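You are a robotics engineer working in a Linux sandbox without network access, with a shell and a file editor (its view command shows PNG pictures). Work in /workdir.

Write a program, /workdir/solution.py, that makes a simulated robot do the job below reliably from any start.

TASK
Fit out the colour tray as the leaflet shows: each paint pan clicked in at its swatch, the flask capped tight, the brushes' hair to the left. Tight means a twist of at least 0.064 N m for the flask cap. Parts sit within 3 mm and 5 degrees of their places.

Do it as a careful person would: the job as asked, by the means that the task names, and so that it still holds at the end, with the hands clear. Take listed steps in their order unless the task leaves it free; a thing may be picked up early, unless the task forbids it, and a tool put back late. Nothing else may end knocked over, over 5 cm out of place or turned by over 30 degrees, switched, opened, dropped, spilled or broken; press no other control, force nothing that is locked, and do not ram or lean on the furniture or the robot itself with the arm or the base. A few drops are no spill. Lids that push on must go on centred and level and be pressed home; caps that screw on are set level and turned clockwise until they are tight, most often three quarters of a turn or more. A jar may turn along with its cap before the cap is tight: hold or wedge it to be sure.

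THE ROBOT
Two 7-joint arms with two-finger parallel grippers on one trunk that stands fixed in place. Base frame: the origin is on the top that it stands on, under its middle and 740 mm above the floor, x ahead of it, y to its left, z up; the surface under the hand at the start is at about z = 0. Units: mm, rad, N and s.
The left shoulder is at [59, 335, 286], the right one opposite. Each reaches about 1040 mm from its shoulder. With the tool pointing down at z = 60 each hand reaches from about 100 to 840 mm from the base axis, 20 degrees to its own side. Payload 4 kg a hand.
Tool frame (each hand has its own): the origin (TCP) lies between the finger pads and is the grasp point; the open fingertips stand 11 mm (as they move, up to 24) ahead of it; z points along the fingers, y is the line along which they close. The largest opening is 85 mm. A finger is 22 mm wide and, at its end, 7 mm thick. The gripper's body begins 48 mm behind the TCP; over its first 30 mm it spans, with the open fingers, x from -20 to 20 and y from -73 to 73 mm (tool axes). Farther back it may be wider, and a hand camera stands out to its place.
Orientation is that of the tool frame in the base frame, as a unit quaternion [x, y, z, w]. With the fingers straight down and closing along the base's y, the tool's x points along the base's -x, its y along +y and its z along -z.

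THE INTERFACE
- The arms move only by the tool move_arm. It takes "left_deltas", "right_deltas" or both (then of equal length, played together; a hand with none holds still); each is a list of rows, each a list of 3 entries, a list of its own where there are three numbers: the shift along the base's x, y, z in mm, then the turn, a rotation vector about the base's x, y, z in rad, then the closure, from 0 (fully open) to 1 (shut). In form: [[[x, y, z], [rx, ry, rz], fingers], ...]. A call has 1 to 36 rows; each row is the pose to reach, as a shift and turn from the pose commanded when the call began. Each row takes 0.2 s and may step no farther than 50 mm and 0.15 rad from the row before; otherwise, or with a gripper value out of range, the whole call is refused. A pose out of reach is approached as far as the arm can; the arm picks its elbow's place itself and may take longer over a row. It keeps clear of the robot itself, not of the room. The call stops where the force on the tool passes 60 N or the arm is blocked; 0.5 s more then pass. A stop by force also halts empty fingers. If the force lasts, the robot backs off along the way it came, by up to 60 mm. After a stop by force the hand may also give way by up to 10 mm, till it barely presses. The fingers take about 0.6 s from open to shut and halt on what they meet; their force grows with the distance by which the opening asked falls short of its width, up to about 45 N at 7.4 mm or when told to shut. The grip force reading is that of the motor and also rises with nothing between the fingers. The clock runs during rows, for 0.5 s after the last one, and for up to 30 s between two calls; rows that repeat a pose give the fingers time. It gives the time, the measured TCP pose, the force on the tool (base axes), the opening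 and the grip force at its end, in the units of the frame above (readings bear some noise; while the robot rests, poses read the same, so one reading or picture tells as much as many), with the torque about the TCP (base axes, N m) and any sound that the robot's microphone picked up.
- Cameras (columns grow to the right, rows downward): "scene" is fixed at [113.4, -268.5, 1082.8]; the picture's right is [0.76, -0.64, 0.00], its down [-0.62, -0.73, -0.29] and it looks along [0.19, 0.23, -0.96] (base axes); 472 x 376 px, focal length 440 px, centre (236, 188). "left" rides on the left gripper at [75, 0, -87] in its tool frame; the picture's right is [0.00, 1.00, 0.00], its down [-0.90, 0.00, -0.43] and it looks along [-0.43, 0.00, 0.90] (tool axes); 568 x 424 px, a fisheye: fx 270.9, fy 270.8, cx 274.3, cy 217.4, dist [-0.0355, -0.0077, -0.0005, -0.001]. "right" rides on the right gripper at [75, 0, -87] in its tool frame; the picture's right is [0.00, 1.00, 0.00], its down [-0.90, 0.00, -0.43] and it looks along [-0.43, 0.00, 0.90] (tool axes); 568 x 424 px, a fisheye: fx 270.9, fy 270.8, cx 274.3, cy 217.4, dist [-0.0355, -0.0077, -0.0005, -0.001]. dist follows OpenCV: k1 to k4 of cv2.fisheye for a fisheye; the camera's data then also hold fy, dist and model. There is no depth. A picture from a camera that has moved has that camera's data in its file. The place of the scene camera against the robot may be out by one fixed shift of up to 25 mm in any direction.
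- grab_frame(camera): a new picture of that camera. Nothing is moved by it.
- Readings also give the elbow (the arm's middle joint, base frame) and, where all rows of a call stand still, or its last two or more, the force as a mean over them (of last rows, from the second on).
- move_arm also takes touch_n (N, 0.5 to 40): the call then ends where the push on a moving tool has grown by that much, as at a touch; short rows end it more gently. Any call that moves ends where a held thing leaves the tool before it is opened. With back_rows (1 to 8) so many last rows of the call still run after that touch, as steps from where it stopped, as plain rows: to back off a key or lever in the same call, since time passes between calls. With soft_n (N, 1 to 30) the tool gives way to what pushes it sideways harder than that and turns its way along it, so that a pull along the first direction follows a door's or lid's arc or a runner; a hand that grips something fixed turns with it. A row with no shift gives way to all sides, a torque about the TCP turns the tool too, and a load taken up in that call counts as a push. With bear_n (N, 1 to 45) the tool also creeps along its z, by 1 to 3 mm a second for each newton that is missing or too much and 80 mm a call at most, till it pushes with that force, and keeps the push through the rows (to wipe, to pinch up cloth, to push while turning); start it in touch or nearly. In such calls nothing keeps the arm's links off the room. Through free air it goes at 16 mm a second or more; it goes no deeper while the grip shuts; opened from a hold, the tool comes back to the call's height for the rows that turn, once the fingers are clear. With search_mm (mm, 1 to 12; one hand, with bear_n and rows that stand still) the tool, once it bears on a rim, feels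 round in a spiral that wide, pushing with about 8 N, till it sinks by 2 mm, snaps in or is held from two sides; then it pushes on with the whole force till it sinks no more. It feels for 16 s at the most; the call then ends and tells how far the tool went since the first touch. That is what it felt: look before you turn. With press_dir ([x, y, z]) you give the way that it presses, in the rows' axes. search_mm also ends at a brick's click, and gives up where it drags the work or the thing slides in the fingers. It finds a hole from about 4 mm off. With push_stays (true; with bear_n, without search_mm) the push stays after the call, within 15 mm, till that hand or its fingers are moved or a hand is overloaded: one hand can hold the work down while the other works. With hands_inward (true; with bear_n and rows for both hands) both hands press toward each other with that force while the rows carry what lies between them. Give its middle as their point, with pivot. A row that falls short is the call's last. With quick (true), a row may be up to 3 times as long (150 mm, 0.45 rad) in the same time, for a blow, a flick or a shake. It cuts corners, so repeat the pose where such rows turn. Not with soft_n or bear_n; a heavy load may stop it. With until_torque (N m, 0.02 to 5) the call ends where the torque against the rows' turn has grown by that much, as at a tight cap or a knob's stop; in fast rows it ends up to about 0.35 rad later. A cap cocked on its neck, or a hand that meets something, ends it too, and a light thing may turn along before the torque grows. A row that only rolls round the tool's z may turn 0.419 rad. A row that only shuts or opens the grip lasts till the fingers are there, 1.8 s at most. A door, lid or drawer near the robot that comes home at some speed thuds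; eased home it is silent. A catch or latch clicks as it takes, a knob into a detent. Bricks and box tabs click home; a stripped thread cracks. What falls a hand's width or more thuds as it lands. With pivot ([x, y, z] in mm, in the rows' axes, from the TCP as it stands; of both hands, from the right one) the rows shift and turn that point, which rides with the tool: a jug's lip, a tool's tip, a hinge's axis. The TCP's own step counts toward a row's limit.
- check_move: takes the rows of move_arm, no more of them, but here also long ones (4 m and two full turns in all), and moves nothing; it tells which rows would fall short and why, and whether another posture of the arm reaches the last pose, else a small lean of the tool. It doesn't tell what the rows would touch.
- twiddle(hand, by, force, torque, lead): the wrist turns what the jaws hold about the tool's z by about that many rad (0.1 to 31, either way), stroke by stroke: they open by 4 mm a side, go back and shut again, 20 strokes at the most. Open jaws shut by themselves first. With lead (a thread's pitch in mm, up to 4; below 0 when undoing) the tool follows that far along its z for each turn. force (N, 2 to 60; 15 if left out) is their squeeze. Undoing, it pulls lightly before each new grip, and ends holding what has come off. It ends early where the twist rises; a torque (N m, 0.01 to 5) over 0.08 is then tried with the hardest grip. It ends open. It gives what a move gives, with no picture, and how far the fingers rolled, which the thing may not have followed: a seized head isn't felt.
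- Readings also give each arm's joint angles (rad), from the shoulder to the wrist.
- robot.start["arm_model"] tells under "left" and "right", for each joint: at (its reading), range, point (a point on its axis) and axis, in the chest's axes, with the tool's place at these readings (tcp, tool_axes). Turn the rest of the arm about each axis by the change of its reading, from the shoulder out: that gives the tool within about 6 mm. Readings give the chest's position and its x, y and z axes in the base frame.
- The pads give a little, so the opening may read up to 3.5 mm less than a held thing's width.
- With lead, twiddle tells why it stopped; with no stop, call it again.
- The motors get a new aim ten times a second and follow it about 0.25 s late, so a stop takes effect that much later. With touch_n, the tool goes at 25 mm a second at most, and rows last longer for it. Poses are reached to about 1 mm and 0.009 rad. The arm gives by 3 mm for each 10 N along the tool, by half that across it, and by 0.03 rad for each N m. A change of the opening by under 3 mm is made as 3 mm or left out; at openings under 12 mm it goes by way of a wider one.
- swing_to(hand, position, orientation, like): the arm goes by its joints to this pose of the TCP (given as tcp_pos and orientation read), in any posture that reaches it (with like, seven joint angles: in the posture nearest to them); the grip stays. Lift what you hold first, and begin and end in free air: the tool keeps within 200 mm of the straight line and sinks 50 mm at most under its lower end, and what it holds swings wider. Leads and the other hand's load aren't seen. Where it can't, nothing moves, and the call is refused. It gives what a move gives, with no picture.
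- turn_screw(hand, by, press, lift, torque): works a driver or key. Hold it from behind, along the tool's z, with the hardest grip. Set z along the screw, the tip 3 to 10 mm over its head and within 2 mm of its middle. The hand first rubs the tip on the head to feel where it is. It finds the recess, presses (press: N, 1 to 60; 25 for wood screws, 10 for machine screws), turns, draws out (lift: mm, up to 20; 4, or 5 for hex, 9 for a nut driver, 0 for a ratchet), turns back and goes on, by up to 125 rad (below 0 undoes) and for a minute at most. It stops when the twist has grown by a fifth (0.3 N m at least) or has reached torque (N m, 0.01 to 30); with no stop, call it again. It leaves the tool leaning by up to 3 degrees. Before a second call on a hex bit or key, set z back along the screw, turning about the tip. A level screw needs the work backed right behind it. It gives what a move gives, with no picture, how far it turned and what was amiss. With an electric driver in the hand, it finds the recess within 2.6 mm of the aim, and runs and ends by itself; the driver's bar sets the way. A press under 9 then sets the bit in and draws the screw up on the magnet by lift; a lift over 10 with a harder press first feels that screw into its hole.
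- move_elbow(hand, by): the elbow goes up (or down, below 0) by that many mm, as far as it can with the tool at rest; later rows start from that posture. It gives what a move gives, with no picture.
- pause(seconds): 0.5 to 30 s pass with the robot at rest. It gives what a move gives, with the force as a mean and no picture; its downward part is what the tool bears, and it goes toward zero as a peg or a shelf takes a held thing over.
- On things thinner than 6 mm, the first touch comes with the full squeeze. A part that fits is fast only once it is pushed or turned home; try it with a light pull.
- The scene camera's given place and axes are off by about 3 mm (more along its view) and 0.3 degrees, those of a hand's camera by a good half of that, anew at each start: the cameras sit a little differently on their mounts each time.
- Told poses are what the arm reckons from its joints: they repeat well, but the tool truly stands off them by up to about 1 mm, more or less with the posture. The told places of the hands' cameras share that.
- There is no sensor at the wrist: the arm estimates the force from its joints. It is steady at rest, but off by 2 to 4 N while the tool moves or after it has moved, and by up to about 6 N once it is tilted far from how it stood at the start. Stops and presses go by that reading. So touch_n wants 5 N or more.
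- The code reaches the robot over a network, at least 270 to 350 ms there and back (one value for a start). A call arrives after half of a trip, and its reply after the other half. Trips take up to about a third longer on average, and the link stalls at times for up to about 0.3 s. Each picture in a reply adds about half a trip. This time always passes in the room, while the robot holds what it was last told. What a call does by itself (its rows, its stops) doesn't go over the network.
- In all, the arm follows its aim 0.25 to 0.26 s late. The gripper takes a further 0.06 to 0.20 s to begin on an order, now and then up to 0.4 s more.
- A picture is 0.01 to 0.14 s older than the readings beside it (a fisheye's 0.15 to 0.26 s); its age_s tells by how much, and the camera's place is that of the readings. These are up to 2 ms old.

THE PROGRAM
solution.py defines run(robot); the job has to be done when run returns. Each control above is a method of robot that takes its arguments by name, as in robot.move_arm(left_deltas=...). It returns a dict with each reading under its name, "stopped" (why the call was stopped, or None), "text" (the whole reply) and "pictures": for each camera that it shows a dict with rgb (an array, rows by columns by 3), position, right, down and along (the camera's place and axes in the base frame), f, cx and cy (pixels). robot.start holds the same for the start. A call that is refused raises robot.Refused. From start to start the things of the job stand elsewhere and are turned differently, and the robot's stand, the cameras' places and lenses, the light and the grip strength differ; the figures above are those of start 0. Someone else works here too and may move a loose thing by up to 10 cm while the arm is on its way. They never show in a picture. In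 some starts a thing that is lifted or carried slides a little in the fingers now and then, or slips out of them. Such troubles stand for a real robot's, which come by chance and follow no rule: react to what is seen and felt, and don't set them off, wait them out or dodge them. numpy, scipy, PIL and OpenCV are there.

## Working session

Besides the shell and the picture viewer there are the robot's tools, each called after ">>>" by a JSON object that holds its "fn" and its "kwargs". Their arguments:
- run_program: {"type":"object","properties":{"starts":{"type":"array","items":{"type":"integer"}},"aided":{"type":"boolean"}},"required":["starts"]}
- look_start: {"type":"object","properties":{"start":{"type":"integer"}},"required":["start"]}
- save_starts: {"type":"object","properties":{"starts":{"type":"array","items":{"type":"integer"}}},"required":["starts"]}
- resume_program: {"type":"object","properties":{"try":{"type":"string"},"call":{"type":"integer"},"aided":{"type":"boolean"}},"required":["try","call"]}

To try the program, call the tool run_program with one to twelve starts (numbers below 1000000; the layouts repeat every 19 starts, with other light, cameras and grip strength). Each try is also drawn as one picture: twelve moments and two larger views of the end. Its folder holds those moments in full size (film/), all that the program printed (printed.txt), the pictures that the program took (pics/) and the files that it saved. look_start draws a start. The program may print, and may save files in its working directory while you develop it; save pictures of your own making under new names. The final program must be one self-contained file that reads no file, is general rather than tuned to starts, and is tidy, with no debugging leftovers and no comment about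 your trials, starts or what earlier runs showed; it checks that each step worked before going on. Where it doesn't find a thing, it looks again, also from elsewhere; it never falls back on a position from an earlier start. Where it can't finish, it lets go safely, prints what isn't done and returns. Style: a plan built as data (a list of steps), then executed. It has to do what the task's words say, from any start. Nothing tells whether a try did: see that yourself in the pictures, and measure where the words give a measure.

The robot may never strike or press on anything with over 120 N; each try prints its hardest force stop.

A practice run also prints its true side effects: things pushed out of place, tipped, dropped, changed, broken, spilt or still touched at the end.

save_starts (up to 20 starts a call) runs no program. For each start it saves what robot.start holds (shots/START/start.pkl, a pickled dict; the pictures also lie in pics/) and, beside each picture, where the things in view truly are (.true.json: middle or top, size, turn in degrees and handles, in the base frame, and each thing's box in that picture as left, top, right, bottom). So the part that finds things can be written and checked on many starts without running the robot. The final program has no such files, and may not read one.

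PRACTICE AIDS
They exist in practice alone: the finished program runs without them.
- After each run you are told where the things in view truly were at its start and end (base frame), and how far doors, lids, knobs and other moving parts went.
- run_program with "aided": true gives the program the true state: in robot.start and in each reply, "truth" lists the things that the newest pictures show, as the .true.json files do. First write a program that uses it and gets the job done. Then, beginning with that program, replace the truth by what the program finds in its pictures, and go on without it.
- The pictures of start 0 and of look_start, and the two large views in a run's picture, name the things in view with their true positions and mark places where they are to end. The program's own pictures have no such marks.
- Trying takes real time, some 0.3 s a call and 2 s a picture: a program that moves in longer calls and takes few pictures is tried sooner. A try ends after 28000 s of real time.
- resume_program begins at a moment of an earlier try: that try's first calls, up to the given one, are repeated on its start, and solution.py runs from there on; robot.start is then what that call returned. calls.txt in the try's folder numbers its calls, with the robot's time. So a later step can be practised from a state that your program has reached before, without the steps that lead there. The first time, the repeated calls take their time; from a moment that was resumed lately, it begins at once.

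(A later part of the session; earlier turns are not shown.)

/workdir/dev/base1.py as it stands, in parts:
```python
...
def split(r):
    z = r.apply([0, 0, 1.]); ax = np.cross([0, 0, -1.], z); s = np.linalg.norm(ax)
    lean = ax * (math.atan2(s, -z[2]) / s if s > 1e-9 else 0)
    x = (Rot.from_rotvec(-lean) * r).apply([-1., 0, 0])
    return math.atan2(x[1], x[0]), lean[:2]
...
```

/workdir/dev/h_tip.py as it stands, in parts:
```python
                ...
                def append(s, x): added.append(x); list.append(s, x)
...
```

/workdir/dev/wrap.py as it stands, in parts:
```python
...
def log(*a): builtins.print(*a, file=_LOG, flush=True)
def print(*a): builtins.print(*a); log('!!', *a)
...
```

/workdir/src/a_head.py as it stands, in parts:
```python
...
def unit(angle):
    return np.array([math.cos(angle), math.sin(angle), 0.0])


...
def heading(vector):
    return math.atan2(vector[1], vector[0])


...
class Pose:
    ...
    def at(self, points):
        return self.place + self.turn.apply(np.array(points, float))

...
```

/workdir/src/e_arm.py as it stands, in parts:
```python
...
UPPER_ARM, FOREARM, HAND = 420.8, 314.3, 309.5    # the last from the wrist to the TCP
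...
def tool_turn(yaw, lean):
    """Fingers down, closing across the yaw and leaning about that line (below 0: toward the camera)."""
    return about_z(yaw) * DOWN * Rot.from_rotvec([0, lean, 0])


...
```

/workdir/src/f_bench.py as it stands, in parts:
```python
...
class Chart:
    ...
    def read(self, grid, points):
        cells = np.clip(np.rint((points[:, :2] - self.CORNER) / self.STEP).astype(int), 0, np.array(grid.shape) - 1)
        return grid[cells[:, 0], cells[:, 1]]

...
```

```bash
cd /workdir && sed -n 1,290p src/g_job.py
```

```text
# ---------------------------------------------------------------- seating a held part

TIGHT = 0.064    # N m
PITCH = 2.5      # of the cap's thread


class Flaw(Exception):
    """A part has been left at its place, but not as it should be."""


def lower_in(arm, goal, force):
    """Lines up over the goal and goes down till the part touches."""
    arm.feel_along(goal.moved(10 * UP), goal.moved(-3 * UP), force=force)


def above(arm, goal):
    return arm.pose.place[2] - goal.place[2]


def feel_round(arm, force):
    """For a part that has come down on the rim."""
    arm.move([arm.pose] * 3, bear_n=force, search_mm=3.5)


def press(arm, force):
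    arm.feel_along(arm.pose.moved(-40 * UP), force=force)


def lay_in(arm, goal):
    """For a part that drops into its well or notch."""
    lower_in(arm, goal, 7)
    for _ in range(2):
        if 1.6 < above(arm, goal) < 7:
            feel_round(arm, 10)
    if above(arm, goal) > 1.6:
        return False
    arm.let_go()
    return True


def click_in(arm, goal):
    """For a pan. If it doesn't snap in while it is held, the fingertips press it home."""
    arm.clicked = False
    lower_in(arm, goal, 8)
    if 2.8 < above(arm, goal) < 7 and not arm.clicked:
        feel_round(arm, 20)
    if not arm.clicked:
        if above(arm, goal) > 2.8:
            return False
        press(arm, 18)
    arm.let_go()
    for force in (20, 32):
        if not arm.clicked:
            arm.grip(12)
            press(arm, force)
            arm.rise(20)
    if not arm.clicked:
        raise Flaw('it lies in its well, but no click was heard')
    return True


def twist_held(arm):
    """Turns the cap on a little with a firm grip, and measures the twist as the torque that goes on opening."""
    opening, slack = arm.opening, arm.reading('moment')[2]
    arm.grip(CAP.size[0] - 8)
    for _ in range(4):
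        arm.move([arm.pose.moved(spin=-0.1 * UP)] * 2)
        if arm.reading('moment')[2] - slack > 2.5 * TIGHT:
            break
    loaded = arm.reading('moment')[2]
    arm.grip(opening)
    return loaded - arm.reading('moment')[2]


def twiddle(arm, by, **options):
    arm.reply = arm.robot.twiddle(hand=arm.side, by=by, force=25, **options)
    arm.opening = arm.width
    return abs(float(re.search(r'fingers rolled: (\S+)', arm.reply['text'])[1]))


def screw_on(arm, goal):
    """For the cap. One that jams at once or never comes tight is undone again."""
    lower_in(arm, goal, 6)
    if above(arm, goal) > 6.5:
        feel_round(arm, 8)
    if above(arm, goal) > 6.5:
        return False
    rolled = 0.0
    for _ in range(3):
        rolled += twiddle(arm, 13, torque=2 * TIGHT, lead=PITCH)
        if arm.reply['stopped'] and twist_held(arm) > 1.5 * TIGHT:
            if rolled < 2.5:
                break
            arm.let_go()
            return True
    twiddle(arm, -min(rolled + 2, 13), lead=-PITCH)
    arm.grip(CAP.size[0] - 8)
    return False


# ---------------------------------------------------------------- the plan

@dataclass(eq=False)
class Step:
    name: str
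    kind: Kind
    well: tuple          # where on the tray it belongs
    level: float         # the height of its foot there
    seat: object         # the function that seats it
    colour: tuple = None
    needs: str = None    # a step without which it can't be taken
    done: bool = False   # whether the part is at its place
    fault: str = 'not begun'
    upset: bool = False  # whether the part may have tipped over

    @property
    def kinds(self):
        return [self.kind] + [kind for kind in TIPPED if self.upset and kind.upright is self.kind]

    def likeness(self, sighting):
        if sighting.kind not in self.kinds:
            return 0.0
        painted = self.colour and sighting.kind is self.kind
        off = np.linalg.norm(sighting.tint - tint_of(*self.colour)) if painted else 0.0
        return sighting.quality - 0.5 * math.tanh(8 * off ** 2)


def make_plan(paints):
    """The leaflet's steps, in its order."""
    return [*(Step(f'{paint} pan', PAN, well, FLOOR, click_in, PAINTS[paint]) for paint, well in zip(paints, PAN_WELLS)),
            Step('eraser', ERASER, (62, 2), FLOOR, lay_in),
            Step('mixing tile', TILE, (94, -60), FLOOR, lay_in),
            Step('back cup', CUP, (122, 60), FLOOR, lay_in),
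            Step('front cup', CUP, (122, 2), FLOOR, lay_in),
            Step('flask', FLASK, (62, 60), FLOOR, lay_in),
            Step('flask cap', CAP, (62, 60), FLOOR + FLASK.height, screw_on, needs='flask'),
            Step('red brush', BRUSH, (-54, -50), NOTCH, lay_in, (4, 0.62, 1)),
            Step('blue brush', BRUSH, (-54, -78), NOTCH, lay_in, (219, 0.58, 1))]


# Bearing toward the middle, radius, height, roll and lean of the poses from which a hand looks the table over.
LOOKOUTS = [(-10, 240, 240, 35, 0), (-10, 240, 240, 70, -10), (40, 300, 190, 70, 25), (50, 300, 190, 105, 0),
            (10, 300, 240, 180, 10)]
MORE_LOOKOUTS = [(5, 390, 240, 35, 5), (10, 250, 190, 35, 25), (70, 260, 190, 35, 25), (40, 420, 240, 35, 0),
                 (80, 240, 200, 105, 0), (0, 330, 200, 270, 10), (0, 240, 200, 90, -15), (20, 400, 220, 150, 10)]
TRAVEL = 110.0    # an empty hand's height on its way
DETOUR = 14.0     # the cost of setting a part down on the way, on the scale of Bench.awkwardness


# ---------------------------------------------------------------- doing it

@dataclass(eq=False)
class Hold:
    """A way to grip a part: the tool's pose in the part's axes, and the width that the fingers meet."""
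    tool: Pose
    width: float
    lean: float
    final: bool      # whether the part can be seated, or a tipped one turned over, when held like this
    over: Pose = None    # for turning it over: the axes that it then has, in those that it has now

    @property
    def opening(self):
        return self.width + 16


def turning_holds(kind):
    """Leaning grips from which the hand can swing over by a quarter turn without meeting the table."""
    length, width = kind.size[0], kind.size[-1]
    across = about_z(math.pi / 2 if abs(kind.turned.size[-1] - width) > 5 else 0)
    over = Pose(np.array([-length / 2, 0, kind.height / 2]), Rot.from_rotvec([0, math.pi / 2, 0]) * across)
    for yaw, lean in ((0, 58), (0, 50), (180, -32), (180, -40)):
        turn = tool_turn(yaw * DEG, lean * DEG)
        ahead = turn.apply(UP)
        tips = np.maximum(kind.height / 2 * UP + 6 * ahead, [1.5 - length / 2 - 11 * ahead[2], 0, 1.5 - 11 * ahead[0]])
        for way in range(kind.symmetry):
            spin = Pose.flat(0, 0, 0, 2 * math.pi * way / kind.symmetry)
            yield Hold(spin * Pose(tips - fingertips(width) * ahead, turn), width, lean * DEG, True, spin * over)


@functools.cache
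def holds(kind):
    found = list(turning_holds(kind)) if kind.turned else []
    for lean in np.radians([0] if kind is BRUSH else [0, -8, -16, -23, -30, -36, -42]):
        for quarters in np.arange(0, 4, 0.25 if kind.round else 2 if kind.turned else 1):
            width = kind.size[0 if kind.round or quarters % 2 else 1]
            turn = tool_turn(quarters * math.pi / 2, lean)
            tips = max(kind.tips, 1.5 + 11 * math.sin(-lean)) if lean else kind.tips
            if width < 65:
                tool = Pose(tips * UP - fingertips(width) * turn.apply(UP), turn)
                found.append(Hold(tool, width, lean, lean == 0 and width == kind.size[-1] and not kind.turned))
    return found


class Job:
    def __init__(self, robot):
        self.arms = [Arm(robot, 'right'), Arm(robot, 'left')]
        self.arm = self.arms[1]      # the one at work; the other one is parked
        self.bench = Bench()
        self.hold = None             # how it holds a part, if it does
        self.held = None             # that part's pose in the tool's axes
        self.taken = None            # the sighting of that part where it was taken

    def route_to(self, goal, height, opening, then=()):
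        self.arm.mind_elbow()
        return self.bench.safe_route(self.arm, goal, height, opening, then)

    def travel(self, goal, height, opening):
        route = self.route_to(goal, height, opening)
        if route is None:
            raise Mishap(f'the {self.arm.side} hand finds no way')
        self.arm.follow(route, opening)

    def park(self):
        arm = self.arm
        roll = np.clip(math.degrees(arm.polar(arm.pose)[3]), 25, 335)
        goal = arm.station(0, *PARKING, arm.outward * roll, 0)
        if np.linalg.norm(goal.place - arm.pose.place) > 10:
            self.travel(goal, TRAVEL + 40, arm.opening)

    def switch_to(self, arm):
        if arm is not self.arm:
            self.park()
            self.arm = arm

    def look_from(self, arm, lookout):
        """A list of the one view from there, or an empty one if the hand can't go there."""
        self.switch_to(arm)
        route = self.route_to(arm.station(*lookout), TRAVEL + 40, OPEN)
        if route is None:
            return []
        arm.move(route, OPEN)
        return [arm.look()]

    def survey(self):
        """Looks the table over with both hands, sets their cameras right by the tray, and makes the plan."""
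        bench, everything = self.bench, []
        for arm in self.arms:
            views, seen = [], []
            for lookout in LOOKOUTS + MORE_LOOKOUTS:
                views += self.look_from(arm, lookout)
                if views and lookout[0] > 0 and bench.follow_tray(views[-1]):
                    fits = [(view, refit_tray(view, bench.tray, ())) for view in views]
                    seen = [(view, fit) for view, fit in fits if fit and fit.share > 0.75]
                if len(views) >= len(LOOKOUTS) and len(seen) >= 2:
                    break
            if seen:
                arm.mount, bench.tray = calibrate(*zip(*seen))
            for view in views:
                view.set_mount(arm.mount)
            everything += views
        if bench.tray is None:
            raise Mishap('the tray was not found')
        bench.plan = make_plan(bench.read_swatches(everything))
        bench.take_in(everything)
        bench.draw_chart(everything)

    def locate(self, step):
        """The step's part; if it is missing or in doubt, the hands look for it from elsewhere."""
        untried, checks = None, 3
        while True:
            thing = self.bench.things().get(step)
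            if thing and not (thing.doubtful and checks):
                return thing
            if untried is None:
                untried = [(arm, lookout) for arm in self.arms for lookout in MORE_LOOKOUTS + LOOKOUTS
                           if self.bench.awkwardness(arm, arm.station(*lookout), OPEN, []) < 6]
            if not untried:
                raise Mishap('it was not found')
            step.upset |= thing is None and len(untried) < 12
            if thing:
                checks -= 1
                untried.sort(key=lambda way: apart(way[0].station(*way[1]).at([75, 0, 220]), thing.pose.place))
            else:
                untried.sort(key=lambda way: way[0] is not self.arm)
            self.bench.take_in(self.look_from(*untried.pop(0)))

    def ways_home(self, arm, step, blocks):
        """The final holds that the arm can take at the step's well, each with its cost."""
        home, ways = self.bench.home(step), []
        for hold in filter(lambda hold: hold.final, holds(step.kind)):
            tool = home * hold.tool
            cost = self.bench.awkwardness(arm, tool, hold.width + 11, blocks)
            if cost < math.inf:
                ways.append((cost + 0.02 * apart(tool.at([75, 0, 0]), self.bench.tray.place), hold))
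        return ways

    def ranked(self, ways, arm, step, hold, start):
        """Those of the ways home that suit a part which is held like this and comes from that pose, best first."""
        roll, home = arm.polar(start)[3], self.bench.home(step)
        return sorted(((cost + 0.3 * abs(arm.polar(home * way.tool)[3] - roll), way) for cost, way in ways
```

```bash
cd /workdir && sed -n 290,560p src/g_job.py; cat dev/build.sh dev/wrap.py dev/h_tip.py
```

```text
        return sorted(((cost + 0.3 * abs(arm.polar(home * way.tool)[3] - roll), way) for cost, way in ways
                       if hold.final and (step.kind is not BRUSH or way is hold)), key=lambda row: row[0])

    def ways_to_take(self, step, pose, blocks, homes, candidates, detour):
        """Rows of cost, arm and hold for taking a part at this pose, and whether it can then go straight home."""
        for arm, ways in homes.items():
            roll = arm.polar(arm.pose)[3]
            for hold in candidates:
                tool = pose * hold.tool
                cost = self.bench.awkwardness(arm, tool, hold.opening, blocks)
                if cost < math.inf:
                    cost += 0.3 * abs(arm.polar(tool)[3] - roll) + 2 * (arm is not self.arm) + 4 * abs(hold.lean)
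                    if hold.over:
                        yield cost, arm, hold, False
                    else:
                        onward = min((row[0] for row in self.ranked(ways, arm, step, hold, tool)), default=math.inf)
                        yield cost + min(onward, detour), arm, hold, onward < detour

    def choose(self, step, thing, failed, detour):
        """The hold for taking the part, whether it can then go straight home, and the route to over the part."""
        kind, blocks = thing.kind, self.bench.blocks(but=thing)
        homes = {arm: self.ways_home(arm, step, blocks) for arm in self.arms}
        options = self.ways_to_take(step, thing.pose, blocks, homes, holds(kind), detour)
        for _, arm, hold, direct in sorted(options, key=lambda way: way[0] + 5 * failed.count(way[1:3]))[:40]:
            self.switch_to(arm)
            tool = thing.pose * hold.tool
            clear = max(kind.top + 18, tallest(blocks, [tool], 60) + 8 - thing.pose.place[2])
            route = self.route_to(tool.moved((clear - kind.tips) * UP), TRAVEL, hold.opening, then=[tool])
            if route:
                return hold, direct, route
        self.bench.forget(thing)
        raise Mishap('no hand can take it')

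    def look_closely(self, step, thing):
        """The part as it is seen from just over it."""
        bench, proof = self.bench, 0.6 if thing.doubtful else 0.4
        seen = sight(self.arm.look(), thing.kind, thing.pose, (7, 7, 10), proof=proof)
        bench.forget(thing)
        if seen is None:
            raise Mishap('it is not where it was seen')
        seen.votes = [seen.share] * 2
        bench.sightings.append(seen)
        if step.colour and bench.things().get(step) is not seen:
            raise Mishap('from near, this is another one')
        bench.forget(seen)
        return seen

    def pick(self, step, thing, hold):
        self.taken = self.look_closely(step, thing)
        arm, kind, pose = self.arm, thing.kind, self.taken.pose
        tool = pose * hold.tool
        arm.feel_along(tool.moved(min(kind.top - kind.tips + 6, 30) * UP), tool, force=12)
        if arm.pose.place[2] > tool.place[2] + 2.5:
            raise Mishap('the fingers met something on the way down')
        arm.grip(max(0.0, hold.width - 8))
        if not -4 < arm.width - hold.width < 1.5:
            arm.grip(hold.opening)
            raise Mishap('the fingers did not close on it')
        landed = pose.inverse() * arm.pose
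        across = hold.tool.turn.apply([0, 1.0, 0])
        self.hold, self.held = hold, Pose(landed.place - (landed.place @ across) * across, hold.tool.turn).inverse()

    def carry(self, step, goal, level):
        """Carries the part, clear of what is on the way, till it hangs over the goal with its foot at that level.

        Tells whether there was a way.
        """
        arm, tool, blocks = self.arm, goal * self.held.inverse(), self.bench.blocks()
        hang, radius = tool.place[2] - goal.place[2], step.kind.radius + 50 + 120 * abs(self.hold.lean)
        route, height = arm.route(tool, TRAVEL), -1.0
        while route and height < (needed := max(level, tallest(blocks, route, radius) + 12) + 15 * bool(self.hold.over)):
            height = needed
            route = self.route_to(raised(tool, level + hang), height + hang, self.hold.width, then=[tool])
        if route:
            arm.follow(route)
        if not self.holding:
            raise Mishap('it slipped out of the fingers')
        return bool(route)

    @property
    def holding(self):
        return self.hold is not None and abs(self.arm.width - self.hold.width) < 5

    def check_held(self, view, step):
        """Follows the part if it has slid in the fingers."""
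        tool = self.arm.pose
        view.gap = 1.03 * self.hold.width + 1
        freedoms = np.hstack([tool.turn.apply(np.eye(3)[:2]), np.zeros((2, 3))])
        fit = fit_edges(view, step.kind.edges, tool * self.held, np.array([5, 1.5]), freedoms)
        if fit.share > 0.6 and np.linalg.norm(fit.pose.place - (tool * self.held).place) > 2.3:
            self.held = tool.inverse() * fit.pose

    def carry_over_well(self, step):
        arm, bench = self.arm, self.bench
        level = max(block.pose.place[2] + block.height for block in bench.tray_blocks()) + 5
        for _, way in self.ranked(self.ways_home(arm, step, bench.blocks()), arm, step, self.hold, arm.pose):
            self.hold, self.held = way, self.held * Pose(np.zeros(3), self.hold.tool.turn * way.tool.turn.inv())
            if self.carry(step, bench.home(step), level):
                return
        raise Mishap('this hand cannot bring it to its place')

    def bring_home(self, step):
        arm, bench = self.arm, self.bench
        for _ in range(4):
            self.carry_over_well(step)
            expected, view = bench.home(step), arm.look()
            if not bench.follow_tray(view):
                arm.rise(90)
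                if not bench.follow_tray(arm.look()):
                    break
                continue
            self.check_held(view, step)
            home = bench.home(step)
            if apart(home.place, expected.place) < 10 and abs(wrap(home.yaw - expected.yaw)) < 5 * DEG:
                if step.seat(arm, home * self.held.inverse()):
                    return
                arm.rise(15)
        raise Mishap('it could not be seated')

    def free_spots(self, radius, blocks, homes):
        """Rows of cost and place on the bare table, within reach of an arm that can seat the part."""
        chart = self.bench.chart
        spots = np.array([(x, y, 5) for x in range(100, 560, 20) for y in range(-460, 461, 20)], float)

        def stretch(arm, least):
            distance = np.hypot(*(spots - arm.shoulder).T[:2])
            return 0.2 * np.maximum(0, least - distance) + 0.04 * np.maximum(0, distance - 560)

        efforts = {arm: min((cost for cost, _ in ways), default=math.inf) for arm, ways in homes.items()}
        takers = [arm for arm in self.arms if efforts[arm] <= min(efforts.values()) + 4]
        room = np.minimum(least_gaps(blocks + ROBOT, with_radius(spots, radius)), chart.room(spots) - radius)
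        costs = (0.3 * np.maximum(0, 35 - room) + 0.05 * np.maximum(0, 100 - chart.read(chart.to_tall, spots))
                 + np.min([stretch(arm, 275) + 2 * (arm is not self.arm) for arm in takers], axis=0)
                 + stretch(self.arm, 150) + 0.003 * np.linalg.norm(spots - self.arm.pose.place, axis=1))
        found = []
        for k in np.argsort(costs):
            if room[k] > 8 and len(found) < 14 and all(apart(spots[k], other) > 45 for _, other in found):
                found.append((costs[k], spots[k]))
        return found

    def resting_poses(self, step, kind):
        """Poses at which the held part can be set down as that kind, first those with the easiest way on."""
        arm, blocks, rows = self.arm, self.bench.blocks(), []
        roll, final = arm.polar(arm.pose)[3], [hold for hold in holds(kind) if hold.final]
        homes = {taker: self.ways_home(taker, step, blocks) for taker in self.arms}

        def effort(goal):
            tool = goal * self.held.inverse()
            return self.bench.awkwardness(arm, tool, self.hold.opening, blocks) + 0.5 * abs(arm.polar(tool)[3] - roll)

        for cost, spot in self.free_spots(step.kind.radius + 15 * bool(self.hold.over), blocks, homes):
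            goals = sorted((Pose.flat(*spot[:2], 0, yaw) for yaw in np.radians(range(0, 360, 30))), key=effort)
            for goal in goals[:5 if kind.turned or self.hold.over else 1]:
                onward = min((way[0] for way in self.ways_to_take(step, goal, blocks, homes, final, 3 * DETOUR)), default=99)
                rows.append((cost + effort(goal) + onward, goal))
        return [goal for cost, goal in sorted(rows, key=lambda row: row[0]) if cost < math.inf][:25]

    def lay_down(self, level=0.0):
        """Lowers the held part till it stands on what is under it, and lets go."""
        arm = self.arm
        for force in (6, 12):
            gap = (arm.pose * self.held).place[2] - level
            if gap > 3:
                arm.feel_along(arm.pose.moved(-(gap + 3) * UP), force=force)
        arm.let_go()
        self.hold = None

    def set_down(self, step):
        """Sets the held part on the table, to be taken anew; with a grip meant for it, a quarter turn over."""
        taken, held, over = self.taken, self.held, self.hold.over
        kind = taken.kind.turned if over else taken.kind
        self.held = held * over if over else held
        goal = next((goal for goal in self.resting_poses(step, kind) if self.carry(step, goal, 20)), None)
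        if goal is None:
            kind, goal, self.held = taken.kind, taken.pose, held
            if not self.carry(step, goal, goal.place[2] + 20):
                raise Mishap('there is no room to set it down')
        self.lay_down(goal.place[2])
        if kind.turned or not over:
            self.bench.sightings.append(replace(taken, kind=kind, pose=goal))
        if over:
            self.look_down()

    def free_hand(self):
        """Lets go of whatever is in the hand, and lifts it clear."""
        arm = self.arm
        if self.holding:
            self.lay_down()
        elif arm.pose.place[2] < TRAVEL and arm.opening < arm.width - 2:
            arm.let_go()
        self.hold = None
        arm.move(line(arm.pose, raised(arm.pose, TRAVEL)))

    def look_down(self):
        """Rises over the place where the fingers are, and takes in what lies there."""
        arm, tips = self.arm, self.arm.pose.at([0, 0, 20]) * [1, 1, 0]
        yaw, lean = yaw_and_lean(arm.pose.turn)
        poses = [Pose(tips + 190 * UP, tool_turn(yaw + spin * DEG, part * lean))
                 for part in (0, 0.5, 1) for spin in (0, 60, -60)]
        poses.sort(key=lambda pose: round(min(self.bench.awkwardness(arm, pose, OPEN, []), 99) / 5))
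        route = next(filter(None, (self.route_to(pose, TRAVEL, OPEN) for pose in poses)), None)
        if route:
            arm.move(route, OPEN)
        view = arm.look()
        self.bench.follow_tray(view)
        self.bench.take_in([view])

    def recover(self, step):
        """Frees the hand and looks at the place of a mishap."""
        if self.holding:
            self.arm.rise(15)
            with contextlib.suppress(Mishap):
                self.set_down(step)
        step.upset |= self.hold is not None
        self.free_hand()
        self.look_down()

    def carry_out(self, step):
        """Gets the step done if it can be done; its fault tells what is left amiss."""
        failed, detour = [], DETOUR
        for _ in range(12):
            thing, hold = self.locate(step), None
            try:
                hold, direct, route = self.choose(step, thing, failed, detour)
                self.arm.follow(route, hold.opening)
                self.pick(step, thing, hold)
                if direct:
                    self.bring_home(step)
                    self.hold, step.done, step.fault = None, True, None
                    return
                self.set_down(step)
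                detour += 0 if hold.over else DETOUR
            except Flaw as flaw:
                self.hold, step.done, step.fault = None, True, str(flaw)
                return
            except Mishap as mishap:
                step.fault = str(mishap)
                failed.append((self.arm, hold))
                self.recover(step)

    def work(self):
        """Goes through the plan, and once more through what is left of it."""
        for step in self.bench.plan * 2:
            if not step.done and all(other.done for other in self.bench.plan if other.name == step.needs):
                try:
                    self.carry_out(step)
                except Mishap as mishap:
                    step.fault = str(mishap)
                    self.free_hand()


def run(robot):
    job = Job(robot)
    for stage in (job.survey, job.work, job.free_hand, job.park):
        try:
            stage()
        except (Mishap, robot.Refused) as trouble:
            print(f'Stopped: {trouble}')
    if not job.bench.plan:
        print('Not done: the whole job')
    for step in job.bench.plan:
        if step.fault:
            print(f'Not done: {step.name} ({step.fault})')
#!/bin/sh
# dev/build.sh [extra files]: solution.py with logging;  dev/build.sh final: without
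cd /workdir
if [ "$1" = final ]; then cat src/*.py > solution.py; else cat src/*.py dev/wrap.py "$@" > solution.py; fi
python -c "import ast;ast.parse(open('solution.py').read())"


# ======== development logging
import builtins, time as _time, pickle as _pickle
_LOG = open('log.txt', 'w'); np.set_printoptions(precision=1, suppress=True, linewidth=250)
def log(*a): builtins.print(*a, file=_LOG, flush=True)
def print(*a): builtins.print(*a); log('!!', *a)
_S = {'step': None, 'n': 0, 'rec': []}
class _Robot:
    def __init__(s, r): s.r = r; s.start = r.start; s.Refused = r.Refused
    def __getattr__(s, name):
        def call(**kw):
            r = getattr(s.r, name)(**kw); _S['n'] += 1
            side = next((k.split('_')[0] for k in kw if k.endswith('_deltas')), kw.get('hand', kw.get('camera')))
            if name == 'grab_frame':
                st = _S['step']; key = st.name.split()[0] if st and st.colour else st.kind.name if st else 'tray'
                tr = [(t['name'][:8], t['centre'], t['yaw'], t['tilt']) for t in r.get('truth', []) if key in t['name'] or 'tray' in t['name']]
                log(f"#{_S['n']} pic {side}", tr or ''); _S['pic'] = r['pictures'][side]; _S['truth'] = r.get('truth'); return r
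            if name == 'check_move':
                if 'fall short' in r['text']: log(f"#{_S['n']} check", r['text'][:200])
                return r
            rows = kw.get(side + '_deltas', [])
            extra = [l[:160] for l in r['text'].split('\n') if not l.startswith(('left_', 'right_', 'chest', 'time_s', 'stopped')) and 'joints allow' not in l]
            yl = np.degrees(yaw_and_lean(Rot.from_quat(r[side + '_orientation'])))
            log(f"#{_S['n']} {r['time_s']:.1f} {side[0]} {'' if name == 'move_arm' else name}{len(rows)}", {k: v for k, v in kw.items() if not k.endswith('_deltas')} or '', np.array(r[side + '_tcp_pos']), yl, 'w', r[side + '_gripper_width'], 'F', np.array(r[side + '_force']), 'Mz', r[side + '_moment'][2], (r['stopped'] or '')[:150].replace('the force on the tool changed by as much as was asked', 'touch').split('; the commanded')[0], extra or '', 'q', np.degrees(r[side + '_joint angles']).astype(int))
            return r
        return call
def _wrap(cls, name, before=None, after=None):
    f = getattr(cls, name)
    def g(self, *a, **k):
        m = before(self, *a) if before else None
        r = f(self, *a, **k)
        if after: after(self, r, m, *a)
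        return r
    setattr(cls, name, g)
def _p(p): return '%s %.1f' % (p.place, p.yaw / DEG)
def _start(self, step): _S['step'] = step; log('==', step.name, 'cpu %.0f' % _time.process_time())
_wrap(Job, 'carry_out', _start)
_wrap(Job, 'choose', after=lambda s, r, m, step, thing, *a: log('   take', _p(thing.pose), thing.kind.size, 'q%.2f' % thing.quality, thing.support, s.arm.side, 'w', r[0].width, 'lean %.0f' % (r[0].lean / DEG), 'direct' if r[1] else 'staged'))
_wrap(Bench, 'take_in', after=lambda s, r, m, v: log('   things', '; '.join('%s %d,%d q%d/%d%s' % (k.name[:7], *t.pose.place[:2], 100 * t.quality, t.support, '?' if t.doubtful else '') for k, t in s.things().items()), 'MISSING', [k.name for k in s.plan if not k.done and k not in s.things()]))
def _seat(f):
    def g(arm, goal):
        r = f(arm, goal); log('   seat', r, 'above %.1f' % (_S['above'])); return r
    return g
lay_in, click_in, screw_on = map(_seat, (lay_in, click_in, screw_on))
_twist = twist_held
def twist_held(arm):
    r = _twist(arm); log('   twist %.3f' % r); return r
_wrap(Job, 'survey', after=lambda s, r, m: log('   mounts', [a.mount for a in s.arms], _p(s.bench.tray)))
def _ch(s, view, step):
    _S['rec'].append(dict(n=_S['n'], pic=_S['pic'], truth=_S['truth'], step=step.name, kind=step.kind.name, mount=s.arm.mount, width=s.arm.width, hw=s.hold.width, tool=(s.arm.pose.place, s.arm.pose.turn.as_quat()), held=(s.held.place, s.held.turn.as_quat()), tray=(s.bench.tray.place, s.bench.tray.yaw)))
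    return s.held
_wrap(Job, 'check_held', _ch, lambda s, r, m, view, step: log('   held', m.place, '->', s.held.place, 'part at', _p(s.arm.pose * s.held), 'tray', _p(s.bench.tray)))
def _rec(self, step): log('!! %s: %s' % (step.name, step.fault)); builtins.print(step.name + ':', step.fault)
_wrap(Job, 'recover', _rec)
def _route(s, r, m, goal, height, vias=()):
    if len(vias): log('   vias', [np.round(v * [1, 1 / DEG, 1, 1 / DEG, 1 / DEG]) for v in vias])
_wrap(Arm, 'route', after=_route)
_refit = refit_tray
def refit_tray(view, pose, filled):
    f = _refit(view, pose, filled); _S['fit'] = f; return f
_wrap(Bench, 'follow_tray', after=lambda s, r, m, v: log('   tray', r, _S['fit'] and 'share %.2f seen %.2f dz %.1f' % (_S['fit'].share, _S['fit'].seen, _S['fit'].pose.place[2])))
_sight = sight
def sight(view, kind, pose, reach=(3, 3, 6), score=0.9, proof=0.6):
    r = _sight(view, kind, pose, reach, score, proof)
    if reach[0] == 7: log('   sight', r and (_p(r.pose), 'share %.2f' % r.share, np.round(r.tint * 100)))
    return r
_run = run
def run(robot):
    try: _run(_Robot(robot))
    finally: _pickle.dump(_S['rec'], open('held.pkl', 'wb')); log('cpu %.0f' % _time.process_time())
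_above = above
def above(arm, goal):
    _S['above'] = _above(arm, goal); return _S['above']

def _look_closely(self, step, thing):
    seen = sight(self.arm.look(), thing.kind, thing.pose, (7, 7, 10))
    self.bench.forget(thing)
    return seen or thing
_real = Job.look_closely
def _tip(job, name, to=None, quarter=False):
    Job.look_closely = _look_closely
    b = job.bench; step = next(s for s in b.plan if s.name == name); _S['step'] = step; log('==', name, 'cpu 0')
    thing = _S.get(name) or b.things()[step]; step.upset = True
    if to:
        k = thing.kind
        if quarter:
            k = replace(k, size=k.size[::-1], edges=outline(k.height, k.size[::-1], spacing=2)); thing = replace(thing, pose=thing.pose * Pose.flat(0, 0, 0, math.pi / 2))
        thing = replace(thing, kind=replace(k, turned=to))
    for k in range(3):
        try:
            hold, direct, route = job.choose(step, thing, [], DETOUR)
            job.arm.follow(route, hold.opening); job.pick(step, thing, hold)
            added = []
            class L(list):
                def append(s, x): added.append(x); list.append(s, x)
            b.sightings = L(b.sightings)
            job.set_down(step)
            if added and (not hold.over or hold.over and thing.kind.turned.turned): thing = _S[name] = added[0]; log('   placed', _p(thing.pose), thing.kind.size)
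            if hold.over: break
        except Mishap as m:
            print(name, m); job.free_hand(); break
def _run(robot):
    job = Job(robot); job.survey(); b = job.bench
    T = {(k.upright.name, k.size): k for k in TIPPED}
    if b.tray.place[0] > 300:
        todo = [('yellow pan', PAN_SIDE), ('flask', T['flask', (42, 34)]), ('flask cap', CAP_SIDE), ('flask cap', None)]
    else:
        todo = [('red pan', T['pan', (11, 19)], True), ('eraser', T['eraser', (16, 34)]), ('back cup', CUP_SIDE), ('back cup', None)]
    for name in dict.fromkeys(t[0] for t in todo):
        for t in todo:
            if t[0] == name: _tip(job, *t)
        Job.look_closely = _real
        b.sightings = [one for one in b.sightings if not one.kind.turned]
        job.look_down()
        try: job.carry_out(next(s for s in b.plan if s.name == name))
        except Mishap as m: print(name, m); job.free_hand()
    job.park()
```

```bash
cd /workdir && ls runs | tail -8; ls runs/019_start26; grep -n "blocked" runs/019_start26/log.txt | cut -c1-330; grep -n -B6 -A3 "^#42 " runs/019_start26/log.txt | cut -c1-260; grep -n -B6 -A5 "^#395 " runs/019_start26/log.txt | cut -c1-260
```

```text
016_start12
016_start5
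017_start24
017_start31
018_start4
018_start7
019_start23
019_start26
calls.txt
film
film.png
held.pkl
log.txt
pics
printed.txt
solution.py
39:#42 67.6 l 17  [443.1 121.4  88.6] [29.3 53.3] w 19.2 F [ 0.4 -0.8 -1.2] Mz -0.16 stopped in row 15 (left hand): the arm was blocked (forearm on something outside) ['the left forearm leant on something, up to 62 N', 'hardest press of base, trunk or arm so far: 45 N', 'stops so far: 1'] q [-14  74 -54  68  10  88 121]
463:#395 690.5 r 19  [ 401.  -272.   105.7] [-115.5   46. ] w 36.0 F [0.2 0.6 0.8] Mz 0.1 stopped in row 15 (right hand): the arm was blocked (upper arm on something outside) ['the right upper arm leant on something, up to 244 N', 'hardest press of base, trunk or arm so far: 170 N', 'stops so far: 2'] q [-68  50 -55 136 -38  10 
465:#396 692.0 r 2 {'touch_n': 6} [ 404.1 -280.7   98.1] [-116.    44.2] w 36.0 F [ 1.  -1.3  0.7] Mz 0.05 stopped in row 1 (right hand): the arm was blocked (upper arm on something outside) ['the right upper arm leant on something, up to 81 N', 'hardest press of base, trunk or arm so far: 170 N', 'stops so far: 3'] q [-68  50 -
466:#397 693.5 r 2 {'touch_n': 12} [ 406.4 -288.3   92.3] [-115.9   42.9] w 36.0 F [0.3 0.6 0.7] Mz 0.08 stopped in row 1 (right hand): the arm was blocked (upper arm on something outside) ['the right upper arm leant on something, up to 82 N', 'hardest press of base, trunk or arm so far: 170 N', 'stops so far: 4'] q [-68  50 -54
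33-   take [499.2 113.7   0. ] -153.9 (30, 19) q0.98 5 left w 19 lean -32 staged
34-#37 57.6 l 23  [491.2 109.1  48.9] [ 26.2 -31.7] w 34.9 F [ 1.  -0.9 -0.2] Mz -0.01   q [ 41  42  -5 114  71  35  44]
35-#38 pic left [('colour t', [241.0, -28.0, 17.0], 180.0, 0), ('red pock', [514.0, -11.0, 16.0], -84.0, 9), ('red pain', [497.0, 113.0, 6.0], -67.0, 0)]
36-   sight None
37-#39 59.7 l 2 {'touch_n': 12} [490.2 109.6  27.4] [ 26.2 -32.1] w 34.9 F [ 1.5 -1.1 -0.1] Mz 0.03   q [ 43  44  -3 114  75  33  38]
38-#40 61.2 l 1  [490.5 109.8  27.8] [ 26.3 -32.2] w 19.2 F [ 2.6 -0.1 -1.3] Mz -0.05   q [ 43  44  -3 114  75  34  38]
39:#42 67.6 l 17  [443.1 121.4  88.6] [29.3 53.3] w 19.2 F [ 0.4 -0.8 -1.2] Mz -0.16 stopped in row 15 (left hand): the arm was blocked (forearm on something outside) ['the left forearm leant on something, up to 62 N', 'hardest press of base, trunk or arm so f
40-!! red pan the left hand did not arrive
41-#43 71.0 l 2 {'touch_n': 6} [443.3 121.3  24.6] [29.2 53.4] w 19.2 F [1.3 0.6 2.7] Mz -0.01  ['hardest press of base, trunk or arm so far: 45 N', 'stops so far: 1'] q [-13  80 -52  67  13  85 124]
42-#44 72.5 l 2  [443.  121.3  58.2] [29.2 53.3] w 30.0 F [ 1.9 -0.7 -0.4] Mz -0.11  ['hardest press of base, trunk or arm so far: 45 N', 'stops so far: 1'] q [-14  77 -53  68  11  86 122]
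457-   take [ 389.5 -264.5    0. ] 0.0 (37.5,) q1.17 26 right w 37.5 lean -32 staged
458-#390 680.2 r 13  [ 389.7 -255.9   61.6] [-90.1 -31.9] w 53.2 F [-3.4  0.7  1.8] Mz 0.48  ['hardest press of base, trunk or arm so far: 45 N', 'stops so far: 1'] q [ 40  40   6 114  28  49  32]
459-#391 pic right [('colour t', [242.0, -27.0, 17.0], 180.0, 0), ('brass di', [389.0, -263.0, 14.0], -175.0, 0), ('brass di', [548.0, -466.0, 14.0], 74.0, 0)]
460-   sight ('[ 389.2 -264.9    0. ] 0.0', 'share 0.81', array([ 43.,  34., -21.]))
461-#392 682.9 r 2 {'touch_n': 12} [ 389.  -256.1   28. ] [-90.1 -32.4] w 53.2 F [-1.1  0.3  3.9] Mz 0.34  ['hardest press of base, trunk or arm so far: 45 N', 'stops so far: 1'] q [ 41  44   7 114  30  44  28]
462-#393 684.8 r 1  [ 389.  -256.1   28.1] [-90.1 -32.2] w 36.0 F [-0.9  0.3  4.1] Mz 0.33  ['hardest press of base, trunk or arm so far: 45 N', 'stops so far: 1'] q [ 41  44   7 114  30  44  28]
463:#395 690.5 r 19  [ 401.  -272.   105.7] [-115.5   46. ] w 36.0 F [0.2 0.6 0.8] Mz 0.1 stopped in row 15 (right hand): the arm was blocked (upper arm on something outside) ['the right upper arm leant on something, up to 244 N', 'hardest press of base, trunk
464-!! back cup the right hand did not arrive
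465-#396 692.0 r 2 {'touch_n': 6} [ 404.1 -280.7   98.1] [-116.    44.2] w 36.0 F [ 1.  -1.3  0.7] Mz 0.05 stopped in row 1 (right hand): the arm was blocked (upper arm on something outside) ['the right upper arm leant on something, up to 81 N', 'hardest press
466-#397 693.5 r 2 {'touch_n': 12} [ 406.4 -288.3   92.3] [-115.9   42.9] w 36.0 F [0.3 0.6 0.7] Mz 0.08 stopped in row 1 (right hand): the arm was blocked (upper arm on something outside) ['the right upper arm leant on something, up to 82 N', 'hardest press o
467-#398 694.9 r 2  [ 406.1 -287.2  127.1] [-115.9   43.2] w 46.8 F [-0.9  0.4 -1.6] Mz -0.13  ['the right upper arm leant on something, up to 28 N', 'hardest press of base, trunk or arm so far: 170 N', 'stops so far: 4'] q [-69  42 -55 135 -37  14 126]
468-#399 695.9 r 1  [ 406.1 -287.3  127.1] [-116.    43.3] w 46.8 F [-1.   0.3 -1.4] Mz -0.12  ['hardest press of base, trunk or arm so far: 170 N', 'stops so far: 4'] q [-69  42 -55 135 -37  14 126]
```

```bash
cd /workdir && cat dev/lib.py dev/t19.py dev/t22.py dev/sum.py dev/ev.sh dev/sl.sh dev/t24.py
```

```text
import sys,time,os; sys.path.insert(0,'/workdir')
from tools import *
for f in sorted(glob.glob('/workdir/src/[a-z]_*.py')): exec(compile(open(f).read(),f,'exec'))
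np.set_printoptions(precision=2,suppress=True,linewidth=200)
def survey(n):
    d=sorted(glob.glob(f'/workdir/runs/00[678]_start{n}'))[-1]
    ps=[p for p in sorted(glob.glob(d+'/pics/*.png')) if 'scene' not in p]
    vs=[View(loadpic(p),85,np.zeros(6)) for p in ps]
    for v,p in zip(vs,ps): v.path=p
    return vs
def truth(n): return json.load(open(f'/workdir/shots/{n}/pics/000_scene.true.json'))['things']
def calibrated(n):
    vs=survey(n); pl,yaw=pickle.load(open('/workdir/v/trays.pkl','rb'))[n]; out={}
    for side in ('left','right'):
        mine=[v for v in vs if side in v.path]; fs=[(v,refit_tray(v,Pose.flat(pl[0],pl[1],0,yaw),())) for v in mine]; fs=[(v,f) for v,f in fs if f and f.share>.85]
        m,tray=calibrate(*zip(*fs)); out[side]=(m,tray,0)
        for v in mine: v.set_mount(m)
    return vs,out
KINDS=[PAN,ERASER,TILE,CUP,FLASK,CAP]
KN={k.name:k for k in KINDS+[BRUSH]}
def sightings(n):
    rows,pl,yaw=pickle.load(open(f'/workdir/v/s{n}.pkl','rb'))
    return [Sighting(KN[k],Pose.flat(*p,y),t,q,d) for k,p,y,t,q,d in rows],Pose.flat(*pl,yaw)

def views_of(n):
    vs=survey(n); m=pickle.load(open('/workdir/v/mounts.pkl','rb'))[n]
    for v in vs: v.set_mount(m['left' if 'left' in v.path else 'right'])
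    pl,yaw=pickle.load(open('/workdir/v/trays.pkl','rb'))[n]
    return vs,Pose.flat(pl[0],pl[1],0,yaw)

import re
def run_pics(run):
    """every picture of a full run: dict(n, side, view, step, tag, thing pose, truth)"""
    d='/workdir/runs/'+run; L=open(d+'/log.txt').read().split('\n'); ps=[p for p in sorted(glob.glob(d+'/pics/*.png')) if not os.path.basename(p).startswith('000')]
    m=[l for l in L if l.startswith('   mounts')][0]; ms=[np.array(eval(x)) for x in re.findall(r'array\((\[[^]]*\])\)',m)]
    out=[]; step=None; w={'r':85,'l':85}; take=None; tray=None
    for i,l in enumerate(L):
        if l.startswith('== '): step=l[3:].split(' cpu')[0]
        if l.startswith('   take'): t=re.findall(r'-?[\d.]+',l); take=Pose.flat(*map(float,t[:3]),float(t[3])*DEG)
        g=re.match(r'#\d+ [\d.]+ ([lr]) .* w ([\d.]+) F',l)
        if g: w[g[1]]=float(g[2])
        g=re.match(r'#(\d+) pic (\w+) ?(.*)',l)
        if g:
            side=g[2]; v=View(loadpic(ps[len(out)]),w[side[0]],ms[side=='left']); v.path=ps[len(out)]
            tag='pick' if L[i+1].startswith('   sight') else 'held' if L[i+2].startswith('   held') else 'look'
            out.append(dict(run=run,n=int(g[1]),side=side,view=v,step=step,tag=tag,take=take,truth=[dict(zip(('name','centre','yaw','tilt'),t)) for t in (eval(g[3]) if g[3] else []) if 'colour' not in t[0]],next=L[i+1:i+3]))
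    return out
def kind_of(step): return next(s.kind for s in make_plan(list(PAINTS)) if s.name==step)
def crop(view,pose,kind,half=70,z=3,draw=True):
    c=view.pixels(pose.at([0,0,kind.height])); im=view.picture['rgb'][:,:,::-1]
    M=np.array([[z,0,z*(half-c[0])],[0,z,z*(half-c[1])]],float); o=cv2.warpAffine(np.ascontiguousarray(im),M,(2*half*z,2*half*z),flags=cv2.INTER_CUBIC)
    if draw:
        for p in view.pixels(pose.at(kind.edges[:,:3])): cv2.circle(o,tuple(np.rint((p-c+half)*z).astype(int)),1,(255,0,255),-1)
    return o
exec(open('dev/lib.py').read())
cv2.setNumThreads(1)
class Fake:
    def __init__(s):
        s.start={}
        for side,y,q in (('left',278,0),('right',-278,0)):
            s.start.update({side+'_tcp_pos':[355,y,240],side+'_orientation':tool_turn(math.pi,0).as_quat(),side+'_joint angles':[0]*7,side+'_gripper_width':85,side+'_elbow':[200,330*np.sign(y),680]})
    def put(s,**kw):
        side=[k for k in kw if k.endswith('_deltas')][0].split('_')[0]; d,r,g=kw[side+'_deltas'][-1]; st=s.start
        st[side+'_tcp_pos']=np.array(st[side+'_tcp_pos'])+d; st[side+'_orientation']=(Rot.from_rotvec(r)*Rot.from_quat(st[side+'_orientation'])).as_quat()
        st[side+'_gripper_width']=85*(1-g)
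        A=Arm(s,side); st[side+'_joint angles']=[0]*6+[A.outward*(math.pi-A.polar(A.pose)[3])]; st['stopped']=None; st['text']=''; s.rows+=len(kw[side+'_deltas'])+4
        return st
    rows=0
    move_arm=put
    def check_move(s,**kw): return {'text':''}
    def move_elbow(s,**kw): return s.start
_f=Arm.follow
def follow(A,route,opening=None):
    r=max(B.risk(A,p,hand_balls(p,opening or A.opening)) for p in route)
    if r>2.5: out.append('RISK%.1f@%s'%(r,max(route,key=lambda p:B.risk(A,p,hand_balls(p,opening or A.opening))).place.astype(int)))
    _f(A,route,opening)
Arm.follow=follow
_r=Arm.route
def route(A,g,h,vias=()):
    if len(vias): out.append('via')
    return _r(A,g,h,vias)
Arm.route=route
for n in map(int,sys.argv[1:]):
    vs,tray=views_of(n); F=Fake(); J=Job(F); B=J.bench; B.tray=tray; B.plan=make_plan(B.read_swatches(vs)); t0=time.process_time(); B.take_in(vs); B.draw_chart(vs); J.arm=J.arms[1]
    out=[]; t1=time.process_time()
    for step in B.plan:
        for k in range(4):
            th=B.things().get(step)
            if th is None: out.append(step.name+' MISSING'); break
            try: hold,direct,rt=J.choose(step,th,[],DETOUR*(k+1))
            except Mishap as m: out.append(f'{step.name} {m}'); break
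            A=J.arm; tool=th.pose*hold.tool; aw=B.awkwardness(A,tool,hold.opening,B.blocks(but=th)); A.follow(rt,hold.opening); A.move([tool],hold.width); B.forget(th); J.hold=hold; J.held=hold.tool.inverse(); J.taken=th
            tag='%s%s(%d,%d)%s'%(step.name[:6],'?' if th.doubtful else '',*th.pose.place[:2],A.side[0])+(' %d°'%(-hold.lean/DEG) if hold.lean else '')+(' aw%.1f'%aw if aw>1.5 else '')
            if direct:
                c=J.ranked(J.ways_home(A,step,B.blocks()),A,step,hold,A.pose)[0][0]; J.carry_over_well(step); step.done=True; J.hold=None
                if aw>1.5 or c>6 or th.doubtful or k or (A.side=='right')==(step.kind is PAN): out.append(tag+(' home%.1f'%c if c>6 else ''))
                break
            J.set_down(step); out.append(tag+'->(%d,%d)'%tuple(B.sightings[-1].pose.place[:2]))
    print(n,'%.0fs+%.0fs rows %d'%(t1-t0,time.process_time()-t1,F.rows),' | '.join(out),flush=True)
exec(open('dev/lib.py').read())
ims=[]
for run in sys.argv[1:]:
  P={r['n']:r for r in run_pics(run)}
  for r in pickle.load(open(f'runs/{run}/held.pkl','rb')):
    k=KN[r['kind']]; tool=Pose(r['tool'][0],Rot.from_quat(r['tool'][1])); held=Pose(r['held'][0],Rot.from_quat(r['held'][1])); part=tool*held
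    tr=[t for t in r['truth'] if apart(t['centre'],part.place)<12 and t['centre'][2]>part.place[2] and 'tray' not in t['name']]
    tt=[t for t in r['truth'] if 'tray' in t['name']][0]
    m=re.findall(r'\[[^]]*\]',P[r['n']]['next'][1]); b,a=[np.array(list(map(float,x.strip('[]').split()))) for x in m[:2]]
    s='%s %3d %s %-11s before %s fitted shift %s trayerr %s'%(run[-1],r['n'],P[r['n']]['side'][0],r['step'],b[:2],(a-b)[:2],tool.turn.inv().apply(np.array(tt['centre'])-r['tray'][0])[:2].round(1))
    if tr: s+=' true shift %s yaw %.0f tilt %d'%(tool.turn.inv().apply(np.array(tr[0]['centre'])-part.place-k.top/2*UP).round(1),wrap(tr[0]['yaw']-part.yaw/DEG,90),tr[0]['tilt'])
    print(s)
    v=View(r['pic'],r['width'],r['mount'])
    if k is not PAN or r['n']<130: o=crop(v,part,k,half=(105 if k in (TILE,BRUSH) else 70),z=(2 if k in (TILE,BRUSH) else 3)); cv2.putText(o,'%s %d'%(run[-1],r['n']),(5,15),0,.55,(0,255,255),1); ims.append(o)
mont(ims[:18],6,'v/a.png',0.62)
import sys,re,glob
for pat in sys.argv[1:]:
  for d in sorted(glob.glob('/workdir/runs/'+pat+'*')):
    L=open(d+'/log.txt').read().split('\n'); out=[]; t=0; cur=None; things=0
    for l in L:
        g=re.match(r'#(\d+) ([\d.]+) ([lr]) ',l)
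        if g: t=float(g[2]); n=g[1]
        if l.startswith('== '):
            if cur: out.append('%s %ds%s'%(cur[0],t-cur[1],cur[2]))
            cur=[l[3:].split(' cpu')[0].replace(' pan',''),t,'']
            if not out: out.append('survey %ds'%t)
        if l.startswith('   things'):
            things+=1
            if things==1: out0=[x for x in l[10:].split(' MISSING')[0].split('; ') if '?' in x]+[l.split('MISSING')[1].strip()]
            elif cur: cur[2]+=' look'
        if cur is None:
            if l.startswith('!!'): out.append(l)
            continue
        if l.startswith('   take'): w=l.split(); cur[2]+=' '+w[-6][0]+('' if w[-1]=='direct' else '>'+w[-2])
        if 'search_mm' in l: cur[2]+=' S'
        elif 'bear_n' in l: cur[2]+=' P'
        if l.startswith('   seat'): w=l.split(); cur[2]+=' %s%s'%('' if w[1]=='True' else 'FAIL#%s:'%n,w[3])
        if l.startswith('   twist'): cur[2]+=' T'+l.split()[1]
        if l.startswith('   held'):
            m=re.findall(r'\[[^]]*\]',l)
            if m[0]!=m[1]: cur[2]+=' slid#%s%s'%(n,m[1])
        if l.startswith('!!'): cur[2]+=' !#%s %s!'%(n,l.split(': ',1)[-1][:70])
        if 'heard' in l and 'snap' not in l: cur[2]+=' #%s %s'%(n,re.search(r'heard[^\']*',l)[0])
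        if g and re.search(r'stopped in',l) and 'touch' not in l.split('stopped in')[1] and 'search_mm' not in l: cur[2]+=' STOP#%s %s'%(n,l.split('hand): ')[-1][:40])
    out.append('%s %ds%s'%(cur[0],t-cur[1],cur[2]))
    print(d.split('/')[-1],out0,' | '.join(out),'|',L[-2])
#!/bin/sh
# dev/ev.sh RUN: events of a run, one line per step
grep -E '^== |^   take|^   placed|^   sight|^!!|^   seat|^   twist|stopped in.*(block|force passed|left the tool)|out of reach.*row [0-9]+, ' runs/$1/log.txt | sed -e 's/ cpu.*//' -e 's/array(.*//' -e 's/^\(#[0-9]*\) .*\(blocked\|force passed\|left the tool\|out of reach\).*/\1 \2/' -e 's/ 0\. *\]/]/' -e 's/  */ /g' -e "s/[']//g" -e 's/sight (\[[^]]*\] [-0-9.]*, share/sh/' -e 's/\(\.[0-9]\)\([] ]\)/\2/g' | tr '\n' ' ' | sed 's/== /\n/g' | cut -c1-${W:-900}; echo
#!/bin/sh
# dev/sl.sh run 'step pattern' [n]: compact log of one step
awk -v p="^== $2" '$0 ~ /^== / {on = ($0 ~ p)} on' runs/$1/log.txt | grep -v '^   things' | sed -e "s/('colour t', [^)]*),* *//" -e 's/ pic \(left\|right\)/ pic/' -e 's/Mz [-0-9.]* *//' -e 's/  */ /g' -e "s/'//g" -e 's/stopped in row/row/' -e 's/ (\(left\|right\) hand)//' | cut -c1-${W:-210} | head -${3:-200}
exec(open('dev/lib.py').read())
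cv2.setNumThreads(1)
ims=[]
sets=[(r[4:],[p['view'] for p in run_pics(r) if p['step'] is None],views_of(int(r[9:]))[1]) for r in ('015_start0','015_start4','016_start12','016_start5')]+[(str(n),*views_of(n)) for n in (1,2,7,10,9,13,15,16)]
for name,vs,tray in sets:
    B=Bench(); B.tray=tray; B.plan=make_plan(list(PAINTS)); B.take_in(vs); t=time.process_time()
    B.draw_chart(vs); C=B.chart; t=time.process_time()-t
    x,y=np.meshgrid(np.arange(-400,900,5.),np.arange(-900,900,5.),indexing='ij'); P=np.dstack([x,y,0*x]); rgb=0; W=1e-9
    for v in vs: px=v.pixels(P); d=np.linalg.norm(P-v.place,axis=2); w=v.shows(px)*(300/d)**4; rgb=rgb+w[...,None]*v.sample(px)/v.grey; W=W+w
    a=np.clip(rgb/W[...,None]*130,0,255).astype(np.uint8)[...,::-1].copy()
    for m,c in ((C.to_clutter>0,(0,255,0)),(C.to_tall>0,(0,0,255))): cv2.drawContours(a,cv2.findContours(m.astype(np.uint8),cv2.RETR_LIST,cv2.CHAIN_APPROX_NONE)[0],-1,c,1)
    o=a[::-1,::-1][20:-30,20:-10].copy(); cv2.putText(o,name+' %.1f'%t,(5,15),0,.5,(0,255,255),1); ims.append(o)
mont(ims,4,'v/b.png',1.3)
```

```bash
cd /workdir && cat > dev/t30.py <<'E'
exec(open('dev/lib.py').read())
S=pickle.load(open('shots/0/start.pkl','rb')); M=S['arm_model']; chest=np.array([0,0,285.7])
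def fk(side,q):
    T=Pose(np.zeros(3),Rot.identity()); pts=[]
    J=M[side]['joints'] if 'joints' in M[side] else M[side]
    for j,a in zip(J,q):
        p=np.array(j['point'],float); R=Rot.from_rotvec(np.array(j['axis'])*(a-j['at'])); pts.append(T.at(p)+chest)
        T=T*Pose(p-R.apply(p),R)
    return np.array(pts)
if __name__=='__main__':
  for run in sys.argv[1:]:
    for l in open(f'runs/{run}/log.txt'):
        g=re.match(r'#(\d+) ([\d.]+) ([lr]) (\w+) .*?(\[[^]]*\]) (\[[^]]*\]) w .* q (\[.*\])',l)
        if not g: continue
        side={'l':'left','r':'right'}[g[3]]; out=1 if g[3]=='l' else -1
        q=np.radians(np.array(g[7].strip('[]').split(),float)); P=fk(side,q); yl=np.array(g[6].strip('[]').split(),float)
        pose=Pose(np.array(g[5].strip('[]').split(),float),tool_turn(*np.radians(yl))); sh=np.array([60,330*out,286]); w=pose.at([0,0,-HAND])-sh
        aside=(P[3]-sh)@unit(heading(w)+math.pi/2)*out
        if (abs(yl[1])>28 or P[3][1]*out>440 or P[3][0]<-20) and g[4] not in '12': print(g[1],g[3],g[4],'tcp',pose.place.astype(int),yl.astype(int),'wrist',(w+sh).astype(int),'r %d'%np.hypot(*w[:2]),'elbow',P[3].astype(int),'aside %d'%aside,'BLOCK' if 'blocked' in l else '')
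E
python dev/t30.py 019_start26 019_start23 | cut -c1-130
```

```text
Traceback (most recent call last):
  File "/workdir/dev/t30.py", line 16, in <module>
    q=np.radians(np.array(g[7].strip('[]').split(),float)); P=fk(side,q); yl=np.array(g[6].strip('[]').split(),float)
                                                              ~~^^^^^^^^
  File "/workdir/dev/t30.py", line 7, in fk
    p=np.array(j['point'],float); R=Rot.from_rotvec(np.array(j['axis'])*(a-j['at'])); pts.append(T.at(p)+chest)
               ~^^^^^^^^^
TypeError: string indices must be integers, not 'str'
```

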